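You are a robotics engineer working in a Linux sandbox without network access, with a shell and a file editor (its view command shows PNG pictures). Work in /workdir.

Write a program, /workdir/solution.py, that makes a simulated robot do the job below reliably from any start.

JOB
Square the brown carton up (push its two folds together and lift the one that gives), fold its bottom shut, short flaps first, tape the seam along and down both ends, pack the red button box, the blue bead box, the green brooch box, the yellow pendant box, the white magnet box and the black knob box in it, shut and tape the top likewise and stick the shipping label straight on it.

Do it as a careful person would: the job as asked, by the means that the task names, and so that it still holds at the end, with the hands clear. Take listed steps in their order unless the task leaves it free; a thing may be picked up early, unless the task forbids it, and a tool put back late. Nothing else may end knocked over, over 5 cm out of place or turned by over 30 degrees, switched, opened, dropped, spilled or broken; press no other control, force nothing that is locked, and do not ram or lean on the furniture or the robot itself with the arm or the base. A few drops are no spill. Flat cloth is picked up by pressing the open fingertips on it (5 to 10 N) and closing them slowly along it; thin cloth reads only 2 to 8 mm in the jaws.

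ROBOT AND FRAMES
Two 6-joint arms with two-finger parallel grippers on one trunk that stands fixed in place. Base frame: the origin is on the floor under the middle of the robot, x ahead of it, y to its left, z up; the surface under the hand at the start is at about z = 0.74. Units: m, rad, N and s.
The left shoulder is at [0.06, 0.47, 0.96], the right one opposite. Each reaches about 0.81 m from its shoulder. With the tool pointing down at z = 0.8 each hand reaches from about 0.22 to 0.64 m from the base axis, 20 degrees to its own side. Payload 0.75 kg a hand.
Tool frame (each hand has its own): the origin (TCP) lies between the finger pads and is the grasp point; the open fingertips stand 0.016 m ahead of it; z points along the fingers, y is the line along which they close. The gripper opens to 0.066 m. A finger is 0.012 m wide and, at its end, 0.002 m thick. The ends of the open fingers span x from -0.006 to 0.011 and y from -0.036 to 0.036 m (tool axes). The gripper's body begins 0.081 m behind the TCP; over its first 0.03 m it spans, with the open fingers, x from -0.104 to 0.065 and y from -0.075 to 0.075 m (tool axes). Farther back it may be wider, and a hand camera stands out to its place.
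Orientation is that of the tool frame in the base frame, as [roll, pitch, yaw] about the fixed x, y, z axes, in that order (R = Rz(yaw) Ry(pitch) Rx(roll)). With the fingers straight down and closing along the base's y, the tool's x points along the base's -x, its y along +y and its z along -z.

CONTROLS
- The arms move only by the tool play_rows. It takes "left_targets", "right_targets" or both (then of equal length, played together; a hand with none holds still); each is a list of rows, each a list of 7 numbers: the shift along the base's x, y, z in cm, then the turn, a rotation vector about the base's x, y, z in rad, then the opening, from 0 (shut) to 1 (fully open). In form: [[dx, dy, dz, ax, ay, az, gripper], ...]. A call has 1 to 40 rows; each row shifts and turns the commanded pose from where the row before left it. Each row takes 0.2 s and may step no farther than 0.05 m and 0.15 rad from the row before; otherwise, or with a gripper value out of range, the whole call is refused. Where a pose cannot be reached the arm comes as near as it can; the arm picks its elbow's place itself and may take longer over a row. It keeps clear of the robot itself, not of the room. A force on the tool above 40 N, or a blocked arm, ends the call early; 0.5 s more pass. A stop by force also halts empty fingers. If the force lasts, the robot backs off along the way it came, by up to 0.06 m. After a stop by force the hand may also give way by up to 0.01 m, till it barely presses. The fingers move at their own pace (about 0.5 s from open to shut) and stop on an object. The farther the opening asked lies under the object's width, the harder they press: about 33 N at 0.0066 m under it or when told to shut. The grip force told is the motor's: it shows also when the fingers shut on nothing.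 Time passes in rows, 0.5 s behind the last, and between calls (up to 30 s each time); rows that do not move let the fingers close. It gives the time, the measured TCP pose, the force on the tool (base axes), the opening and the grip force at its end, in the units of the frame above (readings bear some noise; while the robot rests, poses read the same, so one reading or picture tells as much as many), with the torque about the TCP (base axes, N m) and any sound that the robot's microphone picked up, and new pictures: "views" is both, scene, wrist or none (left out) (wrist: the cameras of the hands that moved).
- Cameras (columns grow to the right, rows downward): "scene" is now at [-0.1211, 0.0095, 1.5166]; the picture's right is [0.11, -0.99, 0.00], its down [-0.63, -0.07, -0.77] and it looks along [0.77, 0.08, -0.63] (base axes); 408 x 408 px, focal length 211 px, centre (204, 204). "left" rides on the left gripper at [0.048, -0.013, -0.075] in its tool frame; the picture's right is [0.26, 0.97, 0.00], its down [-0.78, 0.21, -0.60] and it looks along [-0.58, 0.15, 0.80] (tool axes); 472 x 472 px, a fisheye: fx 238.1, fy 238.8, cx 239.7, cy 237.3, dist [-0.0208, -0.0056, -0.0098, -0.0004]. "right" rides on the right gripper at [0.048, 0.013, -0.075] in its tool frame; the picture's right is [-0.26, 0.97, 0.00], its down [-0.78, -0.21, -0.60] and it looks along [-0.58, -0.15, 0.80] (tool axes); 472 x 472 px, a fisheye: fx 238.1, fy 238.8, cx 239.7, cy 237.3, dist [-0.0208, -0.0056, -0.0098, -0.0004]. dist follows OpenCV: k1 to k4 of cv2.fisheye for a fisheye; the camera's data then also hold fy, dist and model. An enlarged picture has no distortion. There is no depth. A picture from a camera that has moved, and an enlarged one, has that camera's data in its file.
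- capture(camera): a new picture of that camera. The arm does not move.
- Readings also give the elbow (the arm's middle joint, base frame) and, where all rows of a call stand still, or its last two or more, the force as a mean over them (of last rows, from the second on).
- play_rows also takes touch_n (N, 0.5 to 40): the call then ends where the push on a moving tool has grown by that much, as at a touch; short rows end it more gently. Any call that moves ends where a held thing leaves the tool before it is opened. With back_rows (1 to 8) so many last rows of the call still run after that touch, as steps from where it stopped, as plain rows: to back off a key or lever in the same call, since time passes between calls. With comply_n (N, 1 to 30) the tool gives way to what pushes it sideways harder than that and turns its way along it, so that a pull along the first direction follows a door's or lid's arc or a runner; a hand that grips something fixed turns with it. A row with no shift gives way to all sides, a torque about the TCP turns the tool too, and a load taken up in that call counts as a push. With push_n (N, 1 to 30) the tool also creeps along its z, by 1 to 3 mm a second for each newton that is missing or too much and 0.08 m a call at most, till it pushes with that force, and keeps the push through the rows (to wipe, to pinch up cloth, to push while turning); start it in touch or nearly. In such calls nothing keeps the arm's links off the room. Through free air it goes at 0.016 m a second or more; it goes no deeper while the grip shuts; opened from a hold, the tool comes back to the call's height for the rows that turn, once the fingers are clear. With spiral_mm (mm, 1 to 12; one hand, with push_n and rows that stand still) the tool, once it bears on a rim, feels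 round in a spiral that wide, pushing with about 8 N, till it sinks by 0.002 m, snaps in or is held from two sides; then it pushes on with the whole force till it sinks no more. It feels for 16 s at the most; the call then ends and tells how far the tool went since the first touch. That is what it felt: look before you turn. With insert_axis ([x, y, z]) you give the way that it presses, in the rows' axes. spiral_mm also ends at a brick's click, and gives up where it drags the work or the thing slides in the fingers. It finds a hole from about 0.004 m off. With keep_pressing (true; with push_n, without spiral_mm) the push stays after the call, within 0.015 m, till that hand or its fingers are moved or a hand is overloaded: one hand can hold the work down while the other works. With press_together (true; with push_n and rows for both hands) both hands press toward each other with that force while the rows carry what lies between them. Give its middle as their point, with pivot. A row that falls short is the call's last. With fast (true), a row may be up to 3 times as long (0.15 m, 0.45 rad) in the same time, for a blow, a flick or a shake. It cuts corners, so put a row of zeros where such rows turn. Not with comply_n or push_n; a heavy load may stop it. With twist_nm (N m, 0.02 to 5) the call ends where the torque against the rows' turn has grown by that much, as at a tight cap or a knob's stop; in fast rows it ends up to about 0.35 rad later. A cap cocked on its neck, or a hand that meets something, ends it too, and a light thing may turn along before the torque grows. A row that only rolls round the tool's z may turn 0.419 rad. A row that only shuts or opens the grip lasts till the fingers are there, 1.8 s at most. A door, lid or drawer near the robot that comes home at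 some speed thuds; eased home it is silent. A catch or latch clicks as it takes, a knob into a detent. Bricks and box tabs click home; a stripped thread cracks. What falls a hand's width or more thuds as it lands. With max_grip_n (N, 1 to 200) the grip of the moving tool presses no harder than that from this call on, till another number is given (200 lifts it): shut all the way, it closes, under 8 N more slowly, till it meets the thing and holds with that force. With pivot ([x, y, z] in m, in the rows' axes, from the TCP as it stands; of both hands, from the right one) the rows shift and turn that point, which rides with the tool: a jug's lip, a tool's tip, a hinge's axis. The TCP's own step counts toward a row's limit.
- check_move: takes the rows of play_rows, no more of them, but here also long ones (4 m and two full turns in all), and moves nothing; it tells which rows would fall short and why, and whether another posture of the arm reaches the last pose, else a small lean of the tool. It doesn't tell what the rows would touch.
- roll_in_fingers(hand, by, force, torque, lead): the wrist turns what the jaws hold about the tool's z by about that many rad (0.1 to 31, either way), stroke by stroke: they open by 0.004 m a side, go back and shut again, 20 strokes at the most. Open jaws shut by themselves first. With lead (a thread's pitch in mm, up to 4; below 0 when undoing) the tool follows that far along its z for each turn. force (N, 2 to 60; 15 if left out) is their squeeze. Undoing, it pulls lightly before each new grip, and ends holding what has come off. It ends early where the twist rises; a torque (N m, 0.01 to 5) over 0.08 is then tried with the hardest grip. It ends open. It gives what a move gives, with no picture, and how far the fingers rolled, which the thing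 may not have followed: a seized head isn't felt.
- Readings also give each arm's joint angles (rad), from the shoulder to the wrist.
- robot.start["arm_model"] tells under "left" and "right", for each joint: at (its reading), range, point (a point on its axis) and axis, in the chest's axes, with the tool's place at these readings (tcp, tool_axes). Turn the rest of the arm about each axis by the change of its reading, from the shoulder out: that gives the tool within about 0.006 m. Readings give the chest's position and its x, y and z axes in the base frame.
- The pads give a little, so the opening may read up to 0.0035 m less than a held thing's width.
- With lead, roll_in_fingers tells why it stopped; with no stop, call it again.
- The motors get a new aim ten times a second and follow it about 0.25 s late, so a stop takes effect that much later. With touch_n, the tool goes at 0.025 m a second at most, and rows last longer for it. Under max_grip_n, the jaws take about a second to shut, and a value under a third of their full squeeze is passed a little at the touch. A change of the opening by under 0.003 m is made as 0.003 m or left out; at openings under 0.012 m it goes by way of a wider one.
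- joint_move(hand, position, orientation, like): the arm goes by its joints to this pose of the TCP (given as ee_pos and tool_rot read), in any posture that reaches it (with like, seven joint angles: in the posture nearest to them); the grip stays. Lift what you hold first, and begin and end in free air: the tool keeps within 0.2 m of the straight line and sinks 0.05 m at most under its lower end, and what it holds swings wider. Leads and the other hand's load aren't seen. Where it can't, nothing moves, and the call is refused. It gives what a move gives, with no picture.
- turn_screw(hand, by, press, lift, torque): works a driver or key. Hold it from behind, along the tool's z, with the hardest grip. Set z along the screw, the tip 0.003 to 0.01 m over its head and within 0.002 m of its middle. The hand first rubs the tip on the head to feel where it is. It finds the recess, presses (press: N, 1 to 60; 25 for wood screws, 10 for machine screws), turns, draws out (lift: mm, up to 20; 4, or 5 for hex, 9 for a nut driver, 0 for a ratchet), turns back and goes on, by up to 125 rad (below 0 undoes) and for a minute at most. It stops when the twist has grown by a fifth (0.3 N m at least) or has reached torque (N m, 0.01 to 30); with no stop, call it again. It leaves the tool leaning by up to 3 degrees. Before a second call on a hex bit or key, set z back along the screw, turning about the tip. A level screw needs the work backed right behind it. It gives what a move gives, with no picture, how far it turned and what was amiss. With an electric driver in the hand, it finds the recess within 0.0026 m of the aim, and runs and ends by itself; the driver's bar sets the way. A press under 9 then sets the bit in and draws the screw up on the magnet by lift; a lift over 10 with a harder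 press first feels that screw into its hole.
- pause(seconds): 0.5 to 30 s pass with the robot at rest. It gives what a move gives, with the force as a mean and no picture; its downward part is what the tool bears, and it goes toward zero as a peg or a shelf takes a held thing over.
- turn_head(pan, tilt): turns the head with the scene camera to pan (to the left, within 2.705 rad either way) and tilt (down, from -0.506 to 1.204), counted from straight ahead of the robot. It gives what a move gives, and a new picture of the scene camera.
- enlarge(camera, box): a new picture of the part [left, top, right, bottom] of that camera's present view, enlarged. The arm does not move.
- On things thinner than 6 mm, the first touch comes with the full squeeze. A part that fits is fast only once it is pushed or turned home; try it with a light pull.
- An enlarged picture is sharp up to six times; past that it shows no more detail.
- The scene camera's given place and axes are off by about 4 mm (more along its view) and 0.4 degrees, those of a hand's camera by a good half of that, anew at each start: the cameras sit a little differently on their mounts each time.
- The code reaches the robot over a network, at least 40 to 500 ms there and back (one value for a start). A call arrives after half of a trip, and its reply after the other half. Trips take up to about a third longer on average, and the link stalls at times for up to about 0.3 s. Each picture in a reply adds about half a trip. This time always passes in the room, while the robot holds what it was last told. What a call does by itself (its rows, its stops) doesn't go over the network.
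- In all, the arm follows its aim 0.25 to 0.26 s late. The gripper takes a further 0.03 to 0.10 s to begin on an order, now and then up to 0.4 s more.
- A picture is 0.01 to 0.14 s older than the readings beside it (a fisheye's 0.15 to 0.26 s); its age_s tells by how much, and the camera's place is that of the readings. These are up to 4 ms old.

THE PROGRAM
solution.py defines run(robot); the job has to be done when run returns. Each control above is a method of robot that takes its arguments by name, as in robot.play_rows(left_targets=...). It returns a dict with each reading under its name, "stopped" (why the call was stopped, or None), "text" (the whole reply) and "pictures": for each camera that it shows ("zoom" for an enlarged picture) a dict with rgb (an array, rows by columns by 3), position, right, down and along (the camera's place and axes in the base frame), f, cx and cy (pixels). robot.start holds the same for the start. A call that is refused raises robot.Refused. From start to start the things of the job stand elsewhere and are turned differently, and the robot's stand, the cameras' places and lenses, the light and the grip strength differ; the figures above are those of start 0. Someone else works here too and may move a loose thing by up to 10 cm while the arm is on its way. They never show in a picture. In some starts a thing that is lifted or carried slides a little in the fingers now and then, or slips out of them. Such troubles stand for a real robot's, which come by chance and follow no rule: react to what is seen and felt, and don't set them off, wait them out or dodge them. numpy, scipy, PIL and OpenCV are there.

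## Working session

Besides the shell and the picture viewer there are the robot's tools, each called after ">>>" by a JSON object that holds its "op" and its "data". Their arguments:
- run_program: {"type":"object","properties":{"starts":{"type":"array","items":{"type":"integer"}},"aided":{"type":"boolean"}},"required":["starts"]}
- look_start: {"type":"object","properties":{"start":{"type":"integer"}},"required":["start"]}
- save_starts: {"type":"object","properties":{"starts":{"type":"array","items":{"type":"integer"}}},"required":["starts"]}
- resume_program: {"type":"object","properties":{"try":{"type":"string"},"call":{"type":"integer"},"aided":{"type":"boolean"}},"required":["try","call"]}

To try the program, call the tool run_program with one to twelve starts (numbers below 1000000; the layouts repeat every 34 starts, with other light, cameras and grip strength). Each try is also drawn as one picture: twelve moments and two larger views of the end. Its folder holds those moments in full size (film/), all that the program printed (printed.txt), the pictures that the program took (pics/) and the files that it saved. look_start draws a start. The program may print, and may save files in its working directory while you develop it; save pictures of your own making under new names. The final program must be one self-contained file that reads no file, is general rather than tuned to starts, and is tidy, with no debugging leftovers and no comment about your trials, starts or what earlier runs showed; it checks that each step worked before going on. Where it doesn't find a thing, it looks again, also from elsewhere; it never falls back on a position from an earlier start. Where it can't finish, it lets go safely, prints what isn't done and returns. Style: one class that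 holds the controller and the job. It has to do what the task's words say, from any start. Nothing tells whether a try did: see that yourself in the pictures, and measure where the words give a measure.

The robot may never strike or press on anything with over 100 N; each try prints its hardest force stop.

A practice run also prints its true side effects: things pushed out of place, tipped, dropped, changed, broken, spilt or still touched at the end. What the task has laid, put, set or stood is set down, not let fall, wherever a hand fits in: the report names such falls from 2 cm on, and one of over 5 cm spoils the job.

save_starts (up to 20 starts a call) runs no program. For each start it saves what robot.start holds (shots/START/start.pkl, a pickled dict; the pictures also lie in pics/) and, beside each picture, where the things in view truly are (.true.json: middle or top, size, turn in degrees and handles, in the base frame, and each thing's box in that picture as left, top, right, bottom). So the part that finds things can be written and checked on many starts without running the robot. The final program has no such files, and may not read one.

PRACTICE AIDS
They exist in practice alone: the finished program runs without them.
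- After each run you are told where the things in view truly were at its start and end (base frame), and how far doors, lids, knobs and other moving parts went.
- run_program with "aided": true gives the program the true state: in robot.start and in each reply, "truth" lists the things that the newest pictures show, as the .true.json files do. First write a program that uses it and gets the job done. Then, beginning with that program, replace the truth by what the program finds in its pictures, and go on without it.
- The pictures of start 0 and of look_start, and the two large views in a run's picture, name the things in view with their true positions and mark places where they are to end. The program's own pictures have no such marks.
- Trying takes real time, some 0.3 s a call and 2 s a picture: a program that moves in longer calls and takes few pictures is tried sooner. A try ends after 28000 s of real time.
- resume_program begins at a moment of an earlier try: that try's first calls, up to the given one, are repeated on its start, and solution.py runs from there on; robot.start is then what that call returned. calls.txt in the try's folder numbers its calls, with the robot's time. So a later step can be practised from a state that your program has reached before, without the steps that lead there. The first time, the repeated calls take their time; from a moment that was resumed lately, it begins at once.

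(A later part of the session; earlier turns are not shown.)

```bash
cd /workdir && sed -n 420,842p src/f_job.py
```

```text
        self.push(right=[self.roller_at(*place) for place in places], step=0.006, turn=0.06)

    def press_on_wall(self, along, height, tilt, twist, give):
        """Twist the roller onto an end wall till the arm gives by so much; returns the twist that this takes."""
        arm, roller = self.arms[RIGHT], self.held_gun.origin + self.held_gun.axes @ GUN_ROLLER
        for _ in range(3):
            self.roll((along, height, tilt, 0, twist))
            position, tool = self.pose(RIGHT)
            lack = give - abs((arm.position - position + (arm.axes - tool) @ roller) @ level_axes(self.carton.phi)[0])
            if lack < 0.001:
                break
            twist += np.sign(along) * min(4, 700 * lack)
        return twist

    def on_top(self, along, aside, height):
        u, v = level_axes(self.carton.phi)
        return self.carton.centre + along * u + aside * v + (RIM[self.carton.stance] + 0.003 + height) * UP

    def hold_top(self, along, aside, heading, lean, opening=1):
        tool = aim(self.carton.phi + heading, lean)
        self.travel(left=tip(self.on_top(along, aside, 0.08), tool, opening))
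        self.arrive(left=tip(self.on_top(along, aside, 0.06), tool, opening))
        self.push(left=tip(self.on_top(along, aside, -0.011), tool, opening), step=0.008)

    def let_go_of_top(self):
        self.move(left=[(self.arms[LEFT].position + 0.05 * UP, None, None),
                        tip(self.on_top(0.02, 0.15, 0.09), aim(self.carton.phi + 120, 35), 1)])

    def lay_tape(self):
        """Roll one strip up the far end, along the seam and down the near end, and tear it off.

        The left hand holds the carton down, always out of the gun's way. Tape is heard to rip
        off the roll as it is laid, and to snap where it is cut."""
        self.fetch_gun()
        self.settle_gun()
        self.approach_carton(lambda: (None, self.roller_at(-0.15, 0.03, -8, -0.07)))
        if not self.carton_at(self.spot, TAPING_HEADING, 2):
            raise RuntimeError('the carton has left its place')
        self.find_held_gun()
        self.hold_top(0.07, 0, 180, 30)
        self.carton = changed(self.carton, flaps=[90] * 4)
        self.move(right=[self.roller_at(-0.135, -0.02, -8, -0.01), self.roller_at(-0.135, -0.06, -8)], step=0.015)
        self.move(right=self.roller_at(-0.127, -0.049, -8), step=0.004)
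        self.heard = ''
        twist = self.press_on_wall(-0.088, -0.045, -8, 0, 0.024)
        self.roll((-0.088, -0.032, -8, 0, twist))
        started, self.heard = 'rip' in self.heard, ''
        self.roll((-0.088, -0.004, -8, 0, twist), (-0.09, 0.022, -8))
        self.move(right=self.roller_at(-0.097, 0.018, -8))
        snug = self.width(RIGHT)
        self.roll((-0.097, -0.018, -10, -0.005), (-0.01, -0.018, -12, -0.005))
        # Pressed down, the gun twists and prises the jaws apart, and its roller runs ahead by as much.
        end = 0.093 - 9 * np.clip(self.width(RIGHT) - snug, 0, 0.003)
        self.let_go_of_top()
        self.hold_top(-0.055, 0.057, 102, 47, 0)
        self.roll((0.05, -0.018, -12, -0.005), (end, -0.018, -5, -0.005))
        self.move(right=[self.roller_at(end, 0.018, -5)] + [self.roller_at(0.105, 0.018, t) for t in (15, 35, 59)])
        self.let_go_of_top()
        with suppress(RuntimeError):
            self.find_held_gun()
        self.find_carton()
        self.hold_top(-0.03, 0.01, 120, 35)
        self.arrive(right=[self.roller_at(0.128, 0.015, 59), self.roller_at(0.128, -0.024, 59)], step=0.008)
        twist = self.press_on_wall(0.109, -0.032, 57, 10, 0.016)
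        self.roll((0.109, -0.04, 57, 0, twist))
        whole = 'snap' not in self.heard
        self.roll((0.109, -0.056, 57, 0, twist))
        self.move(right=[self.roller_at(*place) for place in (
            (0.116, -0.054, 57), (0.133, -0.048, 56, -0.03), (0.145, -0.035, 52, -0.09), (0.135, 0.04, 30, -0.13),
            (0.05, 0.1, 0, -0.15))], step=0.015)
        self.let_go_of_top()
        self.travel(right=self.gun_swing()[1])
        self.find_carton()
        if not (started and whole and self.tape_is_on()):
            raise RuntimeError('the tape does not cover the seam and both ends')

    # ------------------------------------------------------------ turning the carton over

    def roll_over(self, spot, depth, height, overhang, hold_at, **outcome):
        """Lift the carton by its end walls and tip it a quarter turn toward the robot, onto a spot.

        Depth and height include the open flaps, which put its middle `overhang` behind that of the walls.
        The hands turn only till the carton tips on by itself."""
        def fingers(angle, off, lift=0.0):
            t = min(1, angle / 50)
            facing = rot_z((self.carton.phi - 90) * (1 - t))
            start = self.carton.centre + overhang * level_axes(self.carton.phi)[1]
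            behind = t * (depth * cos(max(angle, 50)) + height * (1 - sin(max(angle, 50)))) / 2
            middle = (start + t * (spot - start)
                      + vec(behind, 0, TABLE + (depth * sin(angle) + height * cos(angle)) / 2 + lift))
            return [tip(middle + facing @ rot_y(-angle) @ vec(hold_at[0], s * (0.11 + off), hold_at[1]),
                        facing @ rot_y(45 - min(angle, 55)) @ aim(-90 * s, 35, -90 * s), 0) for s in (1, -1)]

        self.approach_carton(lambda: fingers(0, 0.05, 0.04))
        self.arrive(*fingers(0, 0.02))
        self.push(*fingers(0, -0.008), step=0.008, hold=1)
        try:
            self.push_both([fingers(angle, -0.008, 0.015) for angle in (0, 15, 30, 45, 55)])
            self.push_both([fingers(angle, -0.008, (75 - angle) / 5000) for angle in (60, 70, 80, 90)], step=0.008)
            self.move_both([fingers(90, 0.025), fingers(90, 0.06, 0.06)])
        finally:
            self.carton = changed(self.carton, phi=90, **outcome)
        self.find_carton(slack=0.04)

    def lay_on_side(self):
        if self.carton.stance == INVERTED:
            self.shift_carton(self.spot, 90)
            self.roll_over(self.spot, WIDTH, HEIGHT + FLAP + CARD, 0, (0.03, 0.026),
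                           stance=LYING, centre=self.spot - vec(FLAP / 2, 0, 0))

    def set_upright(self):
        if self.carton.stance == LYING:
            self.roll_over(self.packing_spot, HEIGHT + FLAP + CARD, WIDTH, FLAP / 2, (-0.004, 0.045),
                           stance=UPRIGHT, centre=self.packing_spot, flaps=[0] * 4)

    # ------------------------------------------------------------ packing

    def spread_flaps(self):
        """Bend the long flaps outward to make room for the hand."""
        def fingers(angle, radius, off=0.0):
            return [tip(self.on_flap(flap, -angle, radius, -2 * CARD - off), aim(self.carton.phi + heading, 30), 0)
                    for flap, heading in ((FAR_FLAP, 180), (NEAR_FLAP, 0))]

        self.shift_carton(self.packing_spot, 90)
        self.approach_carton(lambda: fingers(0, 0.12, 0.018))
        self.arrive(*fingers(0, 0.055, 0.018))
        self.push_both([fingers(angle, 0.055 - angle / 9000) for angle in np.linspace(0, 85, 7)])
        self.move_both([fingers(60, 0.05), fingers(34, 0.05, 0.005), fingers(20, 0.05, 0.02), fingers(0, 0.12, 0.018)])
        self.carton = changed(self.carton, flaps=[-33, 0, -33, 0])
        self.step_aside(LEFT, RIGHT)
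        self.find_carton(flap_slack=35)
        if max(self.carton.flaps[NEAR_FLAP], self.carton.flaps[FAR_FLAP]) > -20:
            raise RuntimeError('the long flaps do not stay spread')

    def way_to_box(self, box, heading):
        """Waypoints down to a grip on a box that leans as near a heading as there is room for, or None."""
        headings = sorted((abs(wrap(heading_of(side) - heading - 90)) + 200 * abs(side[2]), heading_of(side) - 90)
                          for side in (*axes_of(box).T, *-axes_of(box).T) if abs(side[2]) < 0.6)
        obstacles, best, best_fitness = self.obstacles(but=box), None, 0
        for slant, (lean, aside), (_, toward) in product(
                (0, 0.5, 1), ((20, 0), (5, 0), (40, 0), (20, 20), (20, -20)), headings):
            tool = aim(toward, lean) @ rot_x(aside)
            out = unit((1 - slant) * UP - slant * tool[:, 2])
            way = [(box.centre + 0.011 * UP + distance * out, tool, 1) for distance in (0.12, 0.07, 0.035, 0.015, 0)]
            fitness = min(self.fitness(LEFT, waypoint, obstacles) for waypoint in way)
            if fitness > 0.7:
                return way
            if fitness > best_fitness:
                best, best_fitness = way, fitness
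        return best

    def pick_box(self, box, heading):
        def way():
            if not (waypoints := self.way_to_box(box, heading)):
                raise RuntimeError(f'the hand cannot get at the {box.name}')
            return waypoints

        box.lost_at = box.centre
        self.approach(box, LEFT, lambda: way()[1])
        high, _, near, _, grip = way()
        self.arrive(left=near)
        self.move(left=grip, step=0.006)
        self.grip(LEFT, 0, force=15)
        self.check_held(box)
        position, tool = self.pose(LEFT)
        box.lost_at, box.home = None, box.home or (position, tool)
        self.held_box, self.arms[LEFT].load = box, placed(blocks_of(box), -position @ tool, tool.T)
        self.move(left=(high[0], None, None))
        self.check_held(box)

    def check_held(self, box):
        if not 0.028 < self.width(LEFT) < 0.058:
            raise RuntimeError(f'the {box.name} is not in the hand')

    def let_go_of_box(self, opening):
        self.held_box, self.arms[LEFT].load = None, []
        self.grip(LEFT, opening)

    def put_box_back(self):
        position, tool = self.held_box.home
        self.travel(left=(position + 0.07 * UP, tool, None))
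        self.push(left=(position + 0.004 * UP, None, None))
        self.held_box.lost_at = position
        self.let_go_of_box(1)
        self.move(left=(position + 0.1 * UP, None, None))

    def in_carton(self, box):
        """The box as the carton's frame has it, or None if it lies outside."""
        box = placed_thing(box, -self.carton.centre @ rot_z(self.carton.phi), -self.carton.phi)
        return box if (np.abs(box.centre[:2]) < (LENGTH / 2, WIDTH / 2)).all() else None

    def note_packed(self, box):
        self.packed.append(self.in_carton(box))
        self.boxes = [other for other in self.boxes if other.name != box.name]

    def filling(self, slot):
        """How high a place in the carton is filled; of two places as high, the more evenly filled is less."""
        heights = [z for box in self.packed for x, y, z in skin(blocks_of(box), 0.006)
                   if max(abs(x - COLUMN * slot[0]), abs(y + ROW * slot[1])) < 0.024]
        return round((max(heights, default=TABLE) - TABLE) / 0.02), -len(heights)

    def retake_box(self, box, heading):
        """Take up a box that has slipped into the carton; if the hand cannot, the box stays there."""
        try:
            self.pick_box(box, heading)
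        except RuntimeError:
            self.free_hands()
            self.find_carton()
        if not self.held_box:
            self.find_fallen(box, LEFT)
            if self.in_carton(box):
                print(f'The {box.name} slipped into the carton and lies there as it fell.')
                self.note_packed(box)

    def fetch_box(self, heading):
        """Take the first box that the hand can get at; the carton is slid aside if it leaves no room."""
        for box in (box for box in self.boxes if box.lost_at is not None):
            self.find_fallen(box, LEFT)
            if self.in_carton(box):
                return self.retake_box(box, heading)
        self.shift_carton(self.packing_spot, 90, 2.5)
        if not any(self.way_to_box(box, heading) for box in self.boxes):
            self.shift_carton(vec(self.packing_spot[0], *self.spot[1:]), 90)
        self.pick_box(next((box for box in self.boxes if self.way_to_box(box, heading)), self.boxes[0]), heading)

    def stow_box(self, column, row):
        """Set the held box down in the carton; in the end places it leans so that the hand clears the short flap."""
        def slot(rise, high=False):
            u, v = level_axes(self.carton.phi)
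            leaning = turned(np.radians((11 if high else 22) * column) * v)
            tool = aim(self.carton.phi - 180 + 90 * row, 5 if high and row < 0 else 20)
            place = (self.carton.centre + COLUMN * column * u + (ROW - 0.003 * (rise > 0)) * row * v
                     + (TABLE + 0.038 + 0.0077 * abs(column)) * UP)
            return place + rise * (UP - 0.16 * column * u), leaning @ tool, None

        self.approach_carton(lambda: (slot(0.175, high=True), None))
        self.arrive(left=slot(0.08))
        for rise in (0.03, 0.015, 0):
            self.push(left=slot(rise))
            if self.pose(LEFT)[0][2] > slot(rise)[0][2] + 0.012:
                break
        self.check_held(self.held_box)
        floor = TABLE + 2 * CARD + self.pose(LEFT)[0][2] - slot(0)[0][2]
        self.note_packed(resting(loose(self.held_box.name, slot(0)[0], self.carton.phi), floor))
        self.let_go_of_box(0.88)
        self.move(left=[slot(0.06), slot(0.175, high=True)], step=0.02)

    def pack_box(self):
        waiting, (column, row) = len(self.boxes), min(SLOTS, key=self.filling)
        for _ in range(4):
            if len(self.boxes) < max(waiting, 1):
                return
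            if not self.held_box:
                self.fetch_box(45 * row - 45)
            if self.held_box and self.carton_at(self.packing_spot, 90, 2.5):
                self.stow_box(column, row)
            elif self.held_box:
                self.put_box_back()
        raise RuntimeError('a box does not get into the carton')

    def straighten_flaps(self):
        """Bring both long flaps upright; the right hand keeps hold of the far one."""
        def fingers(spread, height, opening):
            u, v = level_axes(self.carton.phi)
            return [(self.carton.centre + s * (0.015 + height / 2) * u + (RIM[self.carton.stance] + height) * UP
                     - s * (WIDTH / 2 - 0.052 * spread * sin(self.carton.flaps[flap])) * v,
                     aim(self.carton.phi + 90 + 90 * s, 30), opening) for s, flap in ((1, NEAR_FLAP), (-1, FAR_FLAP))]

        self.shift_carton(self.spot if self.carton.stance == INVERTED else self.packing_spot, 90, 1.7)
        self.approach_carton(lambda: fingers(1, 0.13, 0.85))
        self.arrive(*fingers(1, 0.1, 0.85))
        self.push_both([fingers(1, 0.053, 0.85), fingers(0.55, 0.051, 0.4), fingers(0, 0.05, 0)], step=0.01)
        for hand in SIDE:
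            self.pinch_card(hand)
        self.grip(LEFT, 0.7)
        self.move(left=fingers(0.2, 0.13, 0.7)[0])
        self.find_carton(flaps=list(self.carton.flaps * vec(0.4, 1, 0, 1)), flap_slack=15)

    # ------------------------------------------------------------ labelling

    @staticmethod
    def at_label_corner(centre, phi, back=0.0, opening=0.0):
        tool = aim(phi + 70, 78, 90)
        return centre + rot_z(phi) @ vec(-0.052, -0.03, 0) - back * tool[:, 2], tool, opening

    def fetch_label(self):
        """Pinch the label by a free corner and pull it off its feeder."""
        def corner(out, up, *more):
            return self.at_label_corner(self.label.centre + rot_z(self.label.phi) @ vec(-out, 0, up), self.label.phi, *more)

        self.shift_carton(vec(0.415, *self.spot[1:]), TAPING_HEADING)
        self.approach(self.label, RIGHT, lambda: corner(0, 0.01, 0.07, 0.3))
        self.arrive(right=corner(0, 0, 0.04, 0.3))
        self.arrive(right=corner(0, 0, 0, 0.3), step=0.01)
        self.grip(RIGHT, 0)
        self.move(right=[corner(0.04, 0.012), corner(0.07, 0.07)], step=0.01)
        self.move(right=corner(0.04, 0.17))
        if fit_loose(self.scene_look(self.label.centre, 0.15), self.label, 0.004):
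            raise RuntimeError('the label stays on its feeder')
        self.arms[RIGHT].load = [block((-0.01, -0.001, 0), (0.01, 0.001, 0.02))]

    def lay_label(self):
        """Lay the label lengthwise on the top, far end first, and hold it down while the fingers leave it.

        The hand makes up for however far the label has turned in the fingers."""
        def over_carton(along, height, turn=0.0):
            position, tool, _ = self.at_label_corner(self.on_top(along, LABEL_ASIDE, height), self.carton.phi - 180)
            return position, rot_z(-turn) @ tool, 0

        if self.arms[RIGHT].load:
            self.approach_carton(lambda: (None, over_carton(-0.01, 0.13)))
            self.arrive(right=over_carton(-0.01, 0.08))
            askew = fit_held_label(self.scene_view(self.on_top(0, 0, 0.06), 0.17), *self.pose(RIGHT), self.carton.phi - 180)
            self.arrive(right=over_carton(-0.01, 0.07, askew))
            self.move(right=[over_carton(-0.008, 0.04, askew), over_carton(0, 0.008, askew)], step=0.006)
            self.arms[RIGHT].load = []
            spot = self.on_top(-0.02, LABEL_ASIDE, 0)
            self.travel(left=self.dabbing(spot, 0.05))
            self.push(left=self.dabbing(spot, -0.008), step=0.008)
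            self.withdraw(RIGHT, 0.2, 0.04)
            self.move(right=(self.arms[RIGHT].position + 0.08 * UP, None, None))
            self.move(left=self.dabbing(spot, 0.05))

    def dabbing(self, point, height):
        return tip(point + height * UP, aim(self.carton.phi + 120, 30), 0)

    def label_on_top(self):
        self.step_aside(LEFT, RIGHT)
        self.find_carton()
        expected = loose(LABEL, self.on_top(0, LABEL_ASIDE, 0), self.carton.phi)
        label = fit_loose(self.scene_look(expected.centre, 0.16), expected, 0.07)
        if not label:
            raise RuntimeError('the label is not on the carton')
        return label

    def dab_label(self):
        label = self.label_on_top()
        spots = [label.centre + rot_z(label.phi) @ vec(along, aside, 0)
                 for along, aside in ((0.015, 0), (0.042, 0.022), (0.042, -0.022), (-0.042, -0.022), (-0.042, 0.022))]
        self.travel(left=self.dabbing(spots[0], 0.05))
        for spot in spots:
            self.push(left=[self.dabbing(spot, height) for height in (0.02, -0.008, -0.008, 0.02)], step=0.01)
        self.move(left=self.dabbing(spots[-1], 0.05))
        if abs(wrap(self.label_on_top().phi - self.carton.phi, 180)) > 8:
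            raise RuntimeError('the label sits crooked')

    # ------------------------------------------------------------ the job

    def way_out(self, hand):
        """Up, unless an empty hand gets much clearer of the things by drawing back along its fingers."""
        arm, obstacles = self.arms[hand], self.obstacles()
        up, back = (sum(self.fitness(hand, (arm.position + distance * way, arm.axes, arm.opening), obstacles, 0.015)
                        for distance in (0.03, 0.06, 0.09)) for way in (UP, -arm.axes[:, 2]))
        return -arm.axes[:, 2] if back > up + 0.8 and not arm.load else UP

    def free_hands(self):
        """Lift the hands off their work; they keep what they still carry."""
        for hand, arm in self.arms.items():
            with suppress(RuntimeError):
                self.push(**{hand: (*self.pose(hand), None)})
            if self.width(hand) < 0.015 and (self.held_box if hand == LEFT else self.held_gun):
                self.note_loss(hand)
            with suppress(RuntimeError):
                if not arm.load:
                    self.grip(hand, min(1, self.width(hand) / FULL_OPENING + 0.3))
            for shift in (0.09 * self.way_out(hand), 0.08 * arm.laden * self.inward(hand)):
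                with suppress(RuntimeError):
                    self.move(**{hand: (arm.position + shift, None, None)}, step=0.015)
        for hand in SIDE:
            with suppress(RuntimeError):
                self.step_aside(hand)

    def note_loss(self, hand):
        if hand == LEFT:
            self.held_box.lost_at = self.pose(hand)[0]
            self.held_box, self.arms[hand].load = None, []
        else:
            self.gun.lost_at = self.pose(hand)[0]
            self.note_held_gun(None)

    def attempt(self, action, tries=4):
        """Do an action; after a mishap free the hands, see how the carton stands now and try again."""
        for tries_left in reversed(range(tries)):
            before = self.carton
            try:
                return action()
            except RuntimeError:
                self.free_hands()
                if not tries_left:
                    raise
            if before:
                self.seek_carton(self.carton, before)

    def steps(self):
        """Each part of the job with its actions."""
        taping = [self.lay_tape, self.return_gun]
        return [('find the things', [self.calibrate, self.survey]),
                ('square the carton up', [self.square_up]),
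                ('fold the bottom shut', [self.stand_up, self.shut_end]),
                ('tape the bottom', taping),
                ('turn the carton over', [self.lay_on_side, self.set_upright, self.spread_flaps]),
                ('pack all the boxes', [self.pack_box] * len(BOXES)),
                ('fold the top shut', [self.shut_end]),
                ('tape the top', taping),
                ('stick the label on', [self.fetch_label, self.lay_label, self.dab_label])]

    def put_things_back(self):
        if self.held_gun:
            self.return_gun()
        if self.held_box:
            self.put_box_back()

    def do_job(self):
        steps = self.steps()
        try:
            while steps:
                for action in steps[0][1]:
                    self.attempt(action)
                del steps[0]
        except (RuntimeError, self.robot.Refused) as error:
            print(f'Stopped: {error}. Not done: {"; ".join(name for name, _ in steps)}.')
            with suppress(RuntimeError, self.robot.Refused):
                self.attempt(self.put_things_back)
```

```bash
cd /workdir && cat src/e_look.py
```

```text
    def scene_look(self, point, radius):
        arms = [part for hand, arm in self.arms.items()
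                for part in arm_blocks(arm, self.joints(hand), self.width(hand) / FULL_OPENING, arm.load)]
        return with_edges(self.scene_view(point, radius), arms)

    def hand_look(self, hand):
        return with_edges(self.hand_view(hand), placed(hand_blocks(self.width(hand) / FULL_OPENING), *self.pose(hand)))

    def looks_for(self, thing, hand, slack, close):
        """One view after another in which to seek a thing, each with how far to search."""
        if close:
            yield (self.scene_look(thing.centre, 0.15) if thing.name == LABEL
                   else behind(self.hand_look(hand), [carton_shape(self.carton)])), 0.02
            self.park(hand)
        yield self.scene_look(thing.centre, 1.3 * slack + 0.05), slack
        self.park(LEFT, RIGHT)
        yield self.scene_look(thing.centre, 0.36), 0.3
        aside = SIDE[hand] * np.clip(SIDE[hand] * thing.centre[1], 0.15, 0.55)
        self.travel(**{hand: (vec(0.4, aside, 1.0), aim(0, 10), None)})
        yield self.hand_look(hand), 0.2

    def find(self, thing, hand, slack=0.13, close=False):
        """Bring the place of a box, the gun or the label up to date; the hand may be close to it already."""
        for view, reach in self.looks_for(thing, hand, slack, close):
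            found = fit_loose(view, thing, reach)
            if found:
                vars(thing).update(vars(found))
                return thing
        raise RuntimeError(f'the {thing.name} cannot be found')

    def find_fallen(self, thing, hand):
        """Seek a thing that has got away: under where that was felt, by the carton and where it lay before.

        It may have knocked the boxes on the board about, so those are looked up first."""
        places = [place * vec(1, 1, 0) + BOARD * UP for place in (thing.lost_at, self.carton.centre, thing.centre)]
        middle, slack = (places[0] + places[2]) / 2, norm(places[0] - places[2]) / 2 + 0.2
        self.park(LEFT, RIGHT)
        for box in (box for box in self.boxes if box.lost_at is None):
            vars(box).update(vars(fit_loose(self.scene_look(box.centre, 0.2), box, 0.11) or box))
        obstacles, known = self.obstacles(), [carton_shape(self.carton), *map(loose_shape, self.things())]
        looks = [(behind(self.scene_look(middle, slack + 0.05), known), middle, slack)]
        for place, enough in zip(places, (30, 20, 8)):
            heading = heading_of(place - self.arms[hand].shoulder)
            for roll in (110, -110):
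                tools = [aim(heading + aside, lean, roll) for lean, aside in product((15, 30, 45), (0, 30, -30))]
                self.travel(**{hand: max(((place - back * tool[:, 2], tool, 1) for tool, back in product(tools, (0.21, 0.28))),
                                         key=lambda waypoint: self.fitness(hand, waypoint, obstacles, 0.02))})
                looks.append((behind(self.hand_look(hand), known), place, 0.15))
            found = fit_fallen(looks, thing, obstacles)
            if found.quality > enough:
                return vars(thing).update(vars(found), lost_at=None)
        raise RuntimeError(f'the {thing.name} has slipped out and cannot be found')

    def approach(self, thing, hand, waypoint):
        """Travel to waypoint(), which goes by a thing's place, again if the thing is moved meanwhile."""
        for _ in range(4):
            before = changed(thing)
            self.travel(**{hand: waypoint()})
            if same_place(self.find(thing, hand, close=True), before):
                if norm(self.arms[hand].position - waypoint()[0]) > 0.02:
                    self.travel(**{hand: waypoint()})
                return
        raise RuntimeError(f'the {thing.name} does not stay put')

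    def find_carton(self, slack=0.02, theta_slack=0, flap_slack=0, **expected):
        """Look for the carton where and as it is expected, and farther off if that fits poorly."""
        self.carton = changed(self.carton, **expected)
        view = self.scene_look(self.carton.centre + 0.82 * UP, 0.25)
        fits = [fit_carton(view, self.carton, slack, theta_slack, flap_slack)]
        if fits[0].quality < 0.2:
            fits.append(fit_carton(view, self.carton, 0.13, theta_slack, flap_slack))
        if not self.accept_carton(fits):
            raise RuntimeError('the carton is not as expected')

    def accept_carton(self, fits):
        best = max(fits, key=lambda fit: fit.quality)
        if best.quality > 0.13:
            self.carton = best
        return self.carton is best

    def seek_carton(self, *guesses):
        """Look all round for a carton like one of the guesses, if need be from the hands too."""
        for hand in (None, LEFT, RIGHT):
            if hand:
                self.step_aside(hand)
            view = self.hand_look(hand) if hand else self.scene_look(guesses[0].centre + 0.8 * UP, 0.3)
            fits = []
            for guess in guesses:
                loose, lying = min(guess.flaps) < 90, guess.stance == LYING
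                skew = {LYING: 90, INVERTED: 30, UPRIGHT: 0}[guess.stance]
                fits.append(fit_carton(view, guess, 0.15, loose * skew, 50 * (loose and not lying)))
            if self.accept_carton(fits):
                return
        raise RuntimeError('the carton cannot be found')

    def approach_carton(self, waypoints):
        """Travel to waypoints(), which go by the carton's place, again if it is moved meanwhile."""
        for _ in range(3):
            self.travel(*waypoints())
            before = self.carton
            self.find_carton()
            if same_place(self.carton, before):
                return
        raise RuntimeError('the carton does not stay put')

    def find_held_gun(self):
        for _ in range(2):
            held = fit_held_gun(with_edges(self.hand_view(RIGHT), []), *self.pose(RIGHT))
            if held:
                return self.note_held_gun(held)
        raise RuntimeError('the tape gun does not show in the hand')

    def survey(self):
        def sought(name, hand, *place):
            return self.find(loose(name, vec(*place)), hand, 0.21)

        self.boxes = [sought(name, LEFT, 0.44, 0.39, BOARD + BOX_HALF[2]) for name in BOXES]
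        self.gun = sought(GUN, RIGHT, 0.45, -0.28, BOARD + GUN_HALF_HEIGHT)
        self.label = sought(LABEL, RIGHT, 0.45, -0.42, FEEDER)
        self.seek_carton(SimpleNamespace(stance=LYING, centre=vec(0.44, 0.02, 0), phi=90, theta=2, flaps=[0] * 4))

    def tape_is_on(self):
        """Whether the seam and the near end show the tape's colour, which has less blue than the card's."""
        path = ([(along, 0) for along in np.linspace(-0.095, 0.105, 30)]
                + [(0.109, height) for height in np.linspace(-0.004, -0.026, 8)])
        colours = colours_at(self.scene_view(self.on_top(0, 0, -0.02), 0.16), np.array(
            [[self.on_top(along, aside, height) for aside in (-0.055, 0.055, -0.006, 0, 0.006)] for along, height in path]))
        blue = colours[..., 2] / colours[..., 0]
        return (blue[:, 2:].mean(1) > 0.82 * blue[:, :2].mean(1)).sum() <= 2
```

```bash
cd /workdir && cat src/c_vision.py
```

```text
# ---------------------------------------------------------------- finding things
# A thing is found by laying the edges of its shape, some blocks and rings, on those of a picture.

DIRECTIONS, FAINT = 12, 0.11
# The twelve edges of a unit block: the axis each runs along and the side of the block it is on.
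EDGE_AXES = np.repeat(np.eye(3), 4, 0)
EDGE_SIDES = np.array([np.roll((0, a, b), axis) for axis in range(3) for a, b in product((1, -1), repeat=2)])


def with_edges(view, in_the_way):
    """The view with a map of edge strength for each direction, blank where some blocks hide the picture."""
    clear = np.ones(view.rgb.shape[:2], np.uint8)
    for part in in_the_way:
        points = skin([part], 0.02)
        points = points[(points - view.position) @ view.axes[:, 2] > 0.01]
        if len(points):
            cv2.fillConvexPoly(clear, cv2.convexHull(project(view, points)[0].astype(np.int32)), 0)
    clear = cv2.erode(clear, np.ones((11, 11)))
    shade = np.log(view.rgb.astype(np.float32) + 25)
    shade = cv2.GaussianBlur(3 * shade - 2 * shade.mean(2, keepdims=True), (0, 0), 1.1)
    down, right = np.gradient(shade, axis=(0, 1))
    rows, columns = np.indices((13, 13)) - 6
    edges = []
    for angle in np.arange(DIRECTIONS + 1) * 180 / DIRECTIONS:
        c, s = float(cos(angle)), float(sin(angle))
        streak = np.exp(-((c * columns + s * rows) / 4.5) ** 2 - ((c * rows - s * columns) / 0.8) ** 2)
        slope = norm(cv2.filter2D(c * down - s * right, -1, streak / streak.sum()))
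        strength = slope / (slope + 0.05)
        edges.append((strength - cv2.blur(strength, (25, 25))) * clear)
    return changed(view, edges=np.array(edges), clear=clear, screens=[])


def seen_from(eye, points, blocks):
    """Which points no block hides."""
    centres, axes, halves = stacked(blocks)
    start = (eye - centres)[:, None] @ axes
    ray = (points - eye) @ axes + 1e-9
    middle, half = -start / ray, np.abs(np.maximum(halves[:, None] - 0.0007, 0) / ray)
    return ((middle - half).max(2) >= np.minimum((middle + half).min(2), 1)).all(0)


def outline(shape, view, pixels, screens=()):
    """The edges of a shape that can be seen, as the middles and the spans of pieces so many pixels long."""
    (blocks, rings), eye = shape, view.position
    centres, axes, halves = stacked(blocks)
    spacing = pixels * norm(centres.mean(0) - eye) / view.focal[0]
    facing = (EDGE_SIDES * ((eye - centres)[:, None] @ axes) > halves[:, None]).any(2)
    middles = (centres[:, None] + (EDGE_SIDES * halves[:, None]) @ axes.transpose(0, 2, 1))[facing]
    spans = ((2 * EDGE_AXES * halves[:, None]) @ axes.transpose(0, 2, 1))[facing]
    counts = np.round(norm(spans) / spacing).astype(int)
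    edge = np.repeat(np.arange(len(counts)), counts)
    spans = spans[edge] / counts[edge, None]
    middles = middles[edge] + (np.arange(len(edge)) - (np.cumsum(counts) - (counts + 1) / 2)[edge])[:, None] * spans
    for centre, own, radius in (ring for ring in rings if (eye - ring[0]) @ ring[1][:, 2] > 0):
        angles = np.linspace(0, 360, int(2 * np.pi * radius / spacing) + 9)
        corners = centre + radius * np.c_[cos(angles), sin(angles)] @ own[:, :2].T
        middles, spans = np.r_[middles, (corners[1:] + corners[:-1]) / 2], np.r_[spans, np.diff(corners, axis=0)]
    seen = seen_from(eye, middles, [*blocks, *screens])
    return middles[seen], spans[seen]


def behind(view, shapes):
    """The view with known shapes as screens, and blank along the edges that they account for."""
    clear, screens = view.clear.copy(), [part for blocks, _ in shapes for part in blocks]
    for shape in shapes:
        pixels, inside = project(view, outline(shape, view, 2, screens)[0])
        for pixel in pixels[inside].round().astype(int).tolist():
            cv2.circle(clear, pixel, 2, 0, -1)
    return changed(view, edges=view.edges * clear, clear=clear, screens=screens)


def edge_cells(view, middles, spans):
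    """Where pieces of edge lie in the view's edge maps, their spans in pixels and whether they show."""
    pixels, inside = project(view, middles)
    runs = project(view, middles + spans)[0] - pixels
    direction = np.arctan2(runs[..., 1], runs[..., 0]) / np.pi % 1 * DIRECTIONS
    return np.stack([direction, *pixels.T[::-1] * inside]), runs, inside


def match(view, shape):
    """How much speaks for a shape, and the mean edge strength on its outline; edges that coincide count once."""
    cells, runs, inside = edge_cells(view, *outline(shape, view, 10, view.screens))
    shown = inside & (view.clear[tuple(cells[1:].round().astype(int))] > 0)
    cells, runs = cells[:, shown], runs[shown] @ (1, 1j) + 1e-6
    places, lengths = cells[2] + 1j * cells[1], np.abs(runs)
    apart = (places[:, None] - places) / runs
    twins = (np.maximum(1 - np.abs(apart.real), 0) * np.maximum(1 - np.abs(apart.imag) * lengths / 6, 0)
             * (runs[:, None] / runs * lengths / lengths[:, None]).real ** 2)
    weights = np.sqrt(lengths) / twins.sum(1)
    total = weights @ map_coordinates(view.edges, cells, order=1)
    return total - FAINT * weights.sum(), total / (weights.sum() + 10)


def likely_places(view, thing, shape_of, slack, swing, step):
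    """The thing shifted and turned over a grid: its places with their scores, best first and apart."""
    middles, spans = outline(shape_of(thing), view, 15)
    reach = np.abs(middles - thing.centre)[:, :2].max()
    blur = 1 + int(step * view.focal[0] / norm(middles.mean(0) - view.position))
    edges = np.array([cv2.dilate(layer, np.ones((blur | 1,) * 2)) for layer in view.edges])
    line = np.arange(-int(slack / step), int(slack / step) + 1) * step
    shifts = np.array([(x, y, 0) for x, y in product(line, line)])
    turns = np.linspace(-swing, swing, 2 * int(np.radians(swing) * reach / step) + 1) if swing else [0]
    scores = []
    for turn in turns:
        points = (middles - thing.centre) @ rot_z(turn).T + thing.centre
        direction = edge_cells(view, points, spans @ rot_z(turn).T)[0][0].round().astype(int)
        pixels, inside = project(view, points + shifts[:, None])
        columns, rows = (pixels.T * inside.T + 0.5).astype(int)
        scores.append((edges[direction, rows.T, columns.T] * inside).mean(1))
    turns, scores = np.array(turns)[np.argmax(scores, 0)], np.max(scores, 0)
    while scores.max() > -1:
        best = scores.argmax()
        yield scores[best], changed(thing, centre=thing.centre + shifts[best], phi=thing.phi + turns[best])
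        scores[norm(shifts - shifts[best]) < 0.02] = -1


def climb(score, values, steps):
    """Change one value at a time, in ever smaller steps, as long as the score grows."""
    best = score(values)
    for scale in (1, 1, 0.5, 0.25):
        for change in np.diag(scale * steps)[steps > 0]:
            for sign in (1, -1):
                before = best
                for _ in range(4):
                    trial = score(values + sign * change)
                    if trial <= best:
                        break
                    best, values = trial, values + sign * change
                if best > before:
                    break
    return values


def least(misfit, values, step):
    """The values near those given at which the misfit is least."""
    simplex = values + step * (np.eye(len(values) + 1, len(values)) - 0.25)
    return minimize(misfit, values, method='Nelder-Mead', options={'initial_simplex': simplex, 'xatol': 0.1, 'fatol': 0.1}).x


def colours_at(view, points):
    pixels = project(view, points)[0].astype(np.float32).reshape(1, -1, 2)
    return cv2.remap(view.rgb, pixels, None, cv2.INTER_LINEAR).reshape(points.shape) + 1.0


def box_name(view, box):
    """Which box it is by the colour of its lid; None if it has no bright sticker."""
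    top = box.centre + BOX_HALF[2] * UP
    spokes = np.array([level_axes(box.phi + angle)[0] for angle in range(45, 405, 15)])
    lid = np.median([colours_at(view, top + radius * spokes[::6]) for radius in (0.027, 0.029, 0.031)], (0, 1))
    white = np.percentile(colours_at(view, top + 0.018 * spokes), 70, 0)
    if white.min() < min(1.3 * np.median(view.rgb.min(2)), 200):
        return None
    misses = lid / white - list(BOXES.values())
    return list(BOXES)[norm(misses - 0.8 * misses.mean(1, keepdims=True)).argmin()]


def gun_shape(origin, axes):
    """The handle, and the rims of the roll, its hub and its cap."""
    return (placed([block((-0.148, -0.027, -0.014), (-0.023, -0.007, 0.014))], origin, axes),
            [(origin + axes @ (GUN_ROLL + height * UP), np.sign(height) * axes, radius)
             for height, radius in ((0.024, 0.055), (0.024, 0.037), (0.03, 0.0145), (-0.024, 0.055), (-0.024, 0.037))])


def loose_shape(thing):
    centre, axes = thing.centre, axes_of(thing)
    if thing.name == GUN:
        return gun_shape(centre, axes)
    if thing.name == LABEL:
        return [(centre, axes, LABEL_HALF)], []
    lid, tray = block((-0.026, -0.026, 0.003), BOX_HALF), block((-0.025, -0.025, -0.017), (0.025, 0.025, 0.008))
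    sticker_shows = min(BOXES[thing.name]) < 0.9
    return placed([lid, tray], centre, axes), sticker_shows * [(centre + BOX_HALF[2] * axes[:, 2], axes, 0.0225)]


def good_fits(view, guesses, shape_of, slack, swing, step):
    """The thing where it fits best near each of the guesses, with the `quality` of that fit; best first."""
    def polished(thing):
        def moved(change):
            return changed(thing, centre=thing.centre + step / 2 * vec(*change[:2], 0), phi=thing.phi + 3 * change[2])

        fit = moved(least(lambda change: -match(view, shape_of(moved(change)))[0], np.zeros(3), 1))
        return changed(fit, quality=match(view, shape_of(fit))[1])

    fits = [polished(next(likely_places(view, guess, shape_of, slack, swing, step))[1]) for guess in guesses]
    return sorted((fit for fit in fits if fit.quality > {GUN: 0.16, LABEL: 0.27}.get(fit.name, 0.15)),
                  key=lambda fit: -fit.quality)


def fit_loose(view, thing, slack):
    """A box, the gun or the label within so much of where it is expected, or None."""
    if slack < 0.03:
        return next(iter(good_fits(view, [thing], loose_shape, slack, 15, 0.002)), None)
    places = (place for _, place in likely_places(view, thing, loose_shape, slack, 45, 0.005) if place.centre[0] < FARTHEST)
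    fits = good_fits(view, islice(places, 16 if thing.name in BOXES else 4), loose_shape, 0.009, 15, 0.002)
    fits = [fit for i, fit in enumerate(fits) if all(norm(fit.centre - better.centre) > 0.045 for better in fits[:i])]
    return next((fit for fit in fits if fit.name not in BOXES or box_name(view, fit) == fit.name), None)


def ways_to_lie(thing):
    """The thing on each side that it can rest on, turned by quarters where that changes its look."""
    rests = [np.eye(3), rot_x(180)]
    if thing.name == GUN:
        ways = product(rests + [rot_y(-21) @ rot_x(-90), rot_y(-7) @ rot_x(90)], range(0, 360, 90))
    else:
        ways = [*product(rests, [0]), *product([rot_x(90)], range(0, 360, 90))]
    return [resting(changed(thing, rest=rest, phi=phi), (TABLE + BOARD) / 2) for rest, phi in ways]


def fit_fallen(looks, thing, obstacles):
    """The likeliest way for a box or the gun to lie among some blocks, with the `quality` of that fit.

    Each look is a view with the place around which, and how far, to search it; all must agree."""
    def evidence(guess):
        buried = np.mean(distances(guess.centre + core @ axes_of(guess).T, obstacles) < 0.002)
        astray = max(0, min(norm(guess.centre - place) for _, place, _ in looks) - 0.15)
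        return sum(match(view, loose_shape(guess))[0] for view, _, _ in looks) - 100 * (buried + astray)

    def at_best_height(guess, eye):
        ray = (eye - guess.centre) / (eye - guess.centre)[2]
        return max((changed(guess, centre=guess.centre + rise * ray) for rise in np.arange(-0.006, 0.045, 0.009)), key=evidence)

    def polished(guess):
        def moved(change):
            return changed(guess, centre=guess.centre + change[:3], phi=guess.phi + change[3],
                           rest=rot_x(change[4]) @ rot_y(change[5]) @ guess.rest)

        steps = np.repeat((0.004, 4 if thing.name == GUN else 9), 3)
        return moved(climb(lambda change: evidence(moved(change)), np.zeros(6), steps))

    core = skin([(centre, axes, half - 0.009) for centre, axes, half in blocks_of(loose(thing.name, 0 * UP))], 0.012)
    guesses = [at_best_height(guess, view.position)
               for view, place, slack in looks for way in ways_to_lie(changed(thing, centre=place))
               for _, guess in islice(likely_places(view, way, loose_shape, slack, 45, 0.008 if thing.name == GUN else 0.005),
                                      2 if thing.name == GUN else 7)]
    best = polished(max(map(polished, sorted(guesses, key=evidence)[-10:]), key=evidence))
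    return changed(best, quality=evidence(best))


def fit_held_gun(view, position, tool):
    """The gun's origin and axes in the frame of the hand, or None.

    The gun can slide and tilt between the jaws; its weight may also twist it a little for the time being."""
    def frame(gun, twist):
        axes = rot_z(gun.phi) @ jaws
        return gun.centre - axes @ (vec(0.013, 0, 0.024) + rot_z(twist) @ GUN_GRIP - GUN_GRIP), axes @ rot_z(twist)

    jaws = rot_x(90)
    view = changed(view, position=(view.position - position) @ tool @ jaws, axes=(tool @ jaws).T @ view.axes)
    guesses = [SimpleNamespace(name=GUN, centre=rot_z(tilt) @ vec(0.053 + slid, -0.033, 0.017), phi=tilt, twist=twist)
               for tilt, (twist, slid) in product((22, 34, 46, 58), ((0, 0), (-3, 0), (0, 0.03)))]
    for fit in good_fits(view, guesses, lambda gun: gun_shape(*frame(gun, gun.twist)), 0.018, 6, 0.002):
        origin, axes = frame(fit, 0)
        return SimpleNamespace(origin=jaws @ origin, axes=jaws @ axes)
    return None


def fit_held_label(view, position, tool, phi):
    """How far the label, which droops from the corner that a hand holds, is turned from a heading."""
    def misfit(values):
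        turn, roll, droop, bend, *shift_mm = values
        axes, half, strips = rot_z(phi + turn) @ rot_x(roll), LABEL_HALF / (3, 1, 1), []
        corner = position + axes @ vec(*shift_mm, 0) / 1000
        for own in (axes @ rot_y(droop + way * bend) for way in (-1, 0, 1)):
            strips.append((corner + own @ half, own, half))
            corner = corner + 2 * half[0] * own[:, 0]
        return -match(unprinted, (strips, []))[0]

    unprinted = with_edges(changed(view, rgb=cv2.morphologyEx(view.rgb, cv2.MORPH_CLOSE, np.ones((9, 9)))), [])
    unprinted.screens = placed(hand_blocks(0), position, tool)
    guesses = sorted(product(range(-24, 25, 3), (-11, -19), (14, 17, 20), [9], (-7, -2), [-7]), key=misfit)
    return min((least(misfit, vec(*guess), 3) for guess in guesses[:6]), key=misfit)[0]


def carton_shape(carton):
    return carton_blocks(carton), []


def fit_carton(view, expected, slack, theta_slack, flap_slack):
    """The carton whose place, squareness and flaps fit best within so much of those expected.

    Its floor may be hidden by boxes. A spread flap shows little, so it takes more to count as moved."""
    def carton(values):
        return changed(expected, centre=vec(*values[:2], 0), phi=values[2], theta=values[3], flaps=list(values[4:]))

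    def evidence(guess):
        contents = [(guess.centre + TABLE * UP, rot_z(guess.phi), vec(0.085, 0.063, 0.042))] * (guess.stance == UPRIGHT)
        return match(changed(view, screens=contents), carton_shape(guess))

    def score(values):
        if (np.abs(values[3:] - (expected.theta, *expected.flaps)) > (theta_slack, *[flap_slack] * 4)).any() or values[3] < 1.9:
            return -np.inf
        doubts = np.where(np.less(expected.flaps, -25), 0.25, 0.03)
        return evidence(carton(values))[0] - doubts @ np.abs(values[4:] - expected.flaps)

    thetas = [expected.theta] + [theta for theta in range(2, 110, 7) if 5 < abs(theta - expected.theta) < theta_slack]
    step = np.clip(slack / 6, 0.004, 0.008)
    places = sorted((place for theta in thetas for place in islice(likely_places(
        view, changed(expected, theta=theta), carton_shape, slack, min(45, 400 * slack), step), 2)), key=lambda place: -place[0])
    fits = []
    for rough, place in places[:3]:
        if rough > 0.85 * places[0][0] or not fits:
            values = vec(*place.centre[:2], place.phi, place.theta, *place.flaps)
            values = climb(score, values, vec(0.003, 0.003, 1.5, 2 * (theta_slack > 0), 0, 0, 0, 0))
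            if flap_slack:
                for flap, angle in enumerate(expected.flaps):
                    angles = np.arange(angle - flap_slack, min(angle + flap_slack, 92), 3)
                    values = max((values + (a - angle) * np.eye(8)[4 + flap] for a in angles), key=score)
                values = climb(score, values, vec(0.002, 0.002, 1, 2 * (theta_slack > 0), 3, 3, 3, 3))
            fits.append(values)
    found = carton(max(fits, key=score))
    return changed(found, quality=evidence(found)[1])
```

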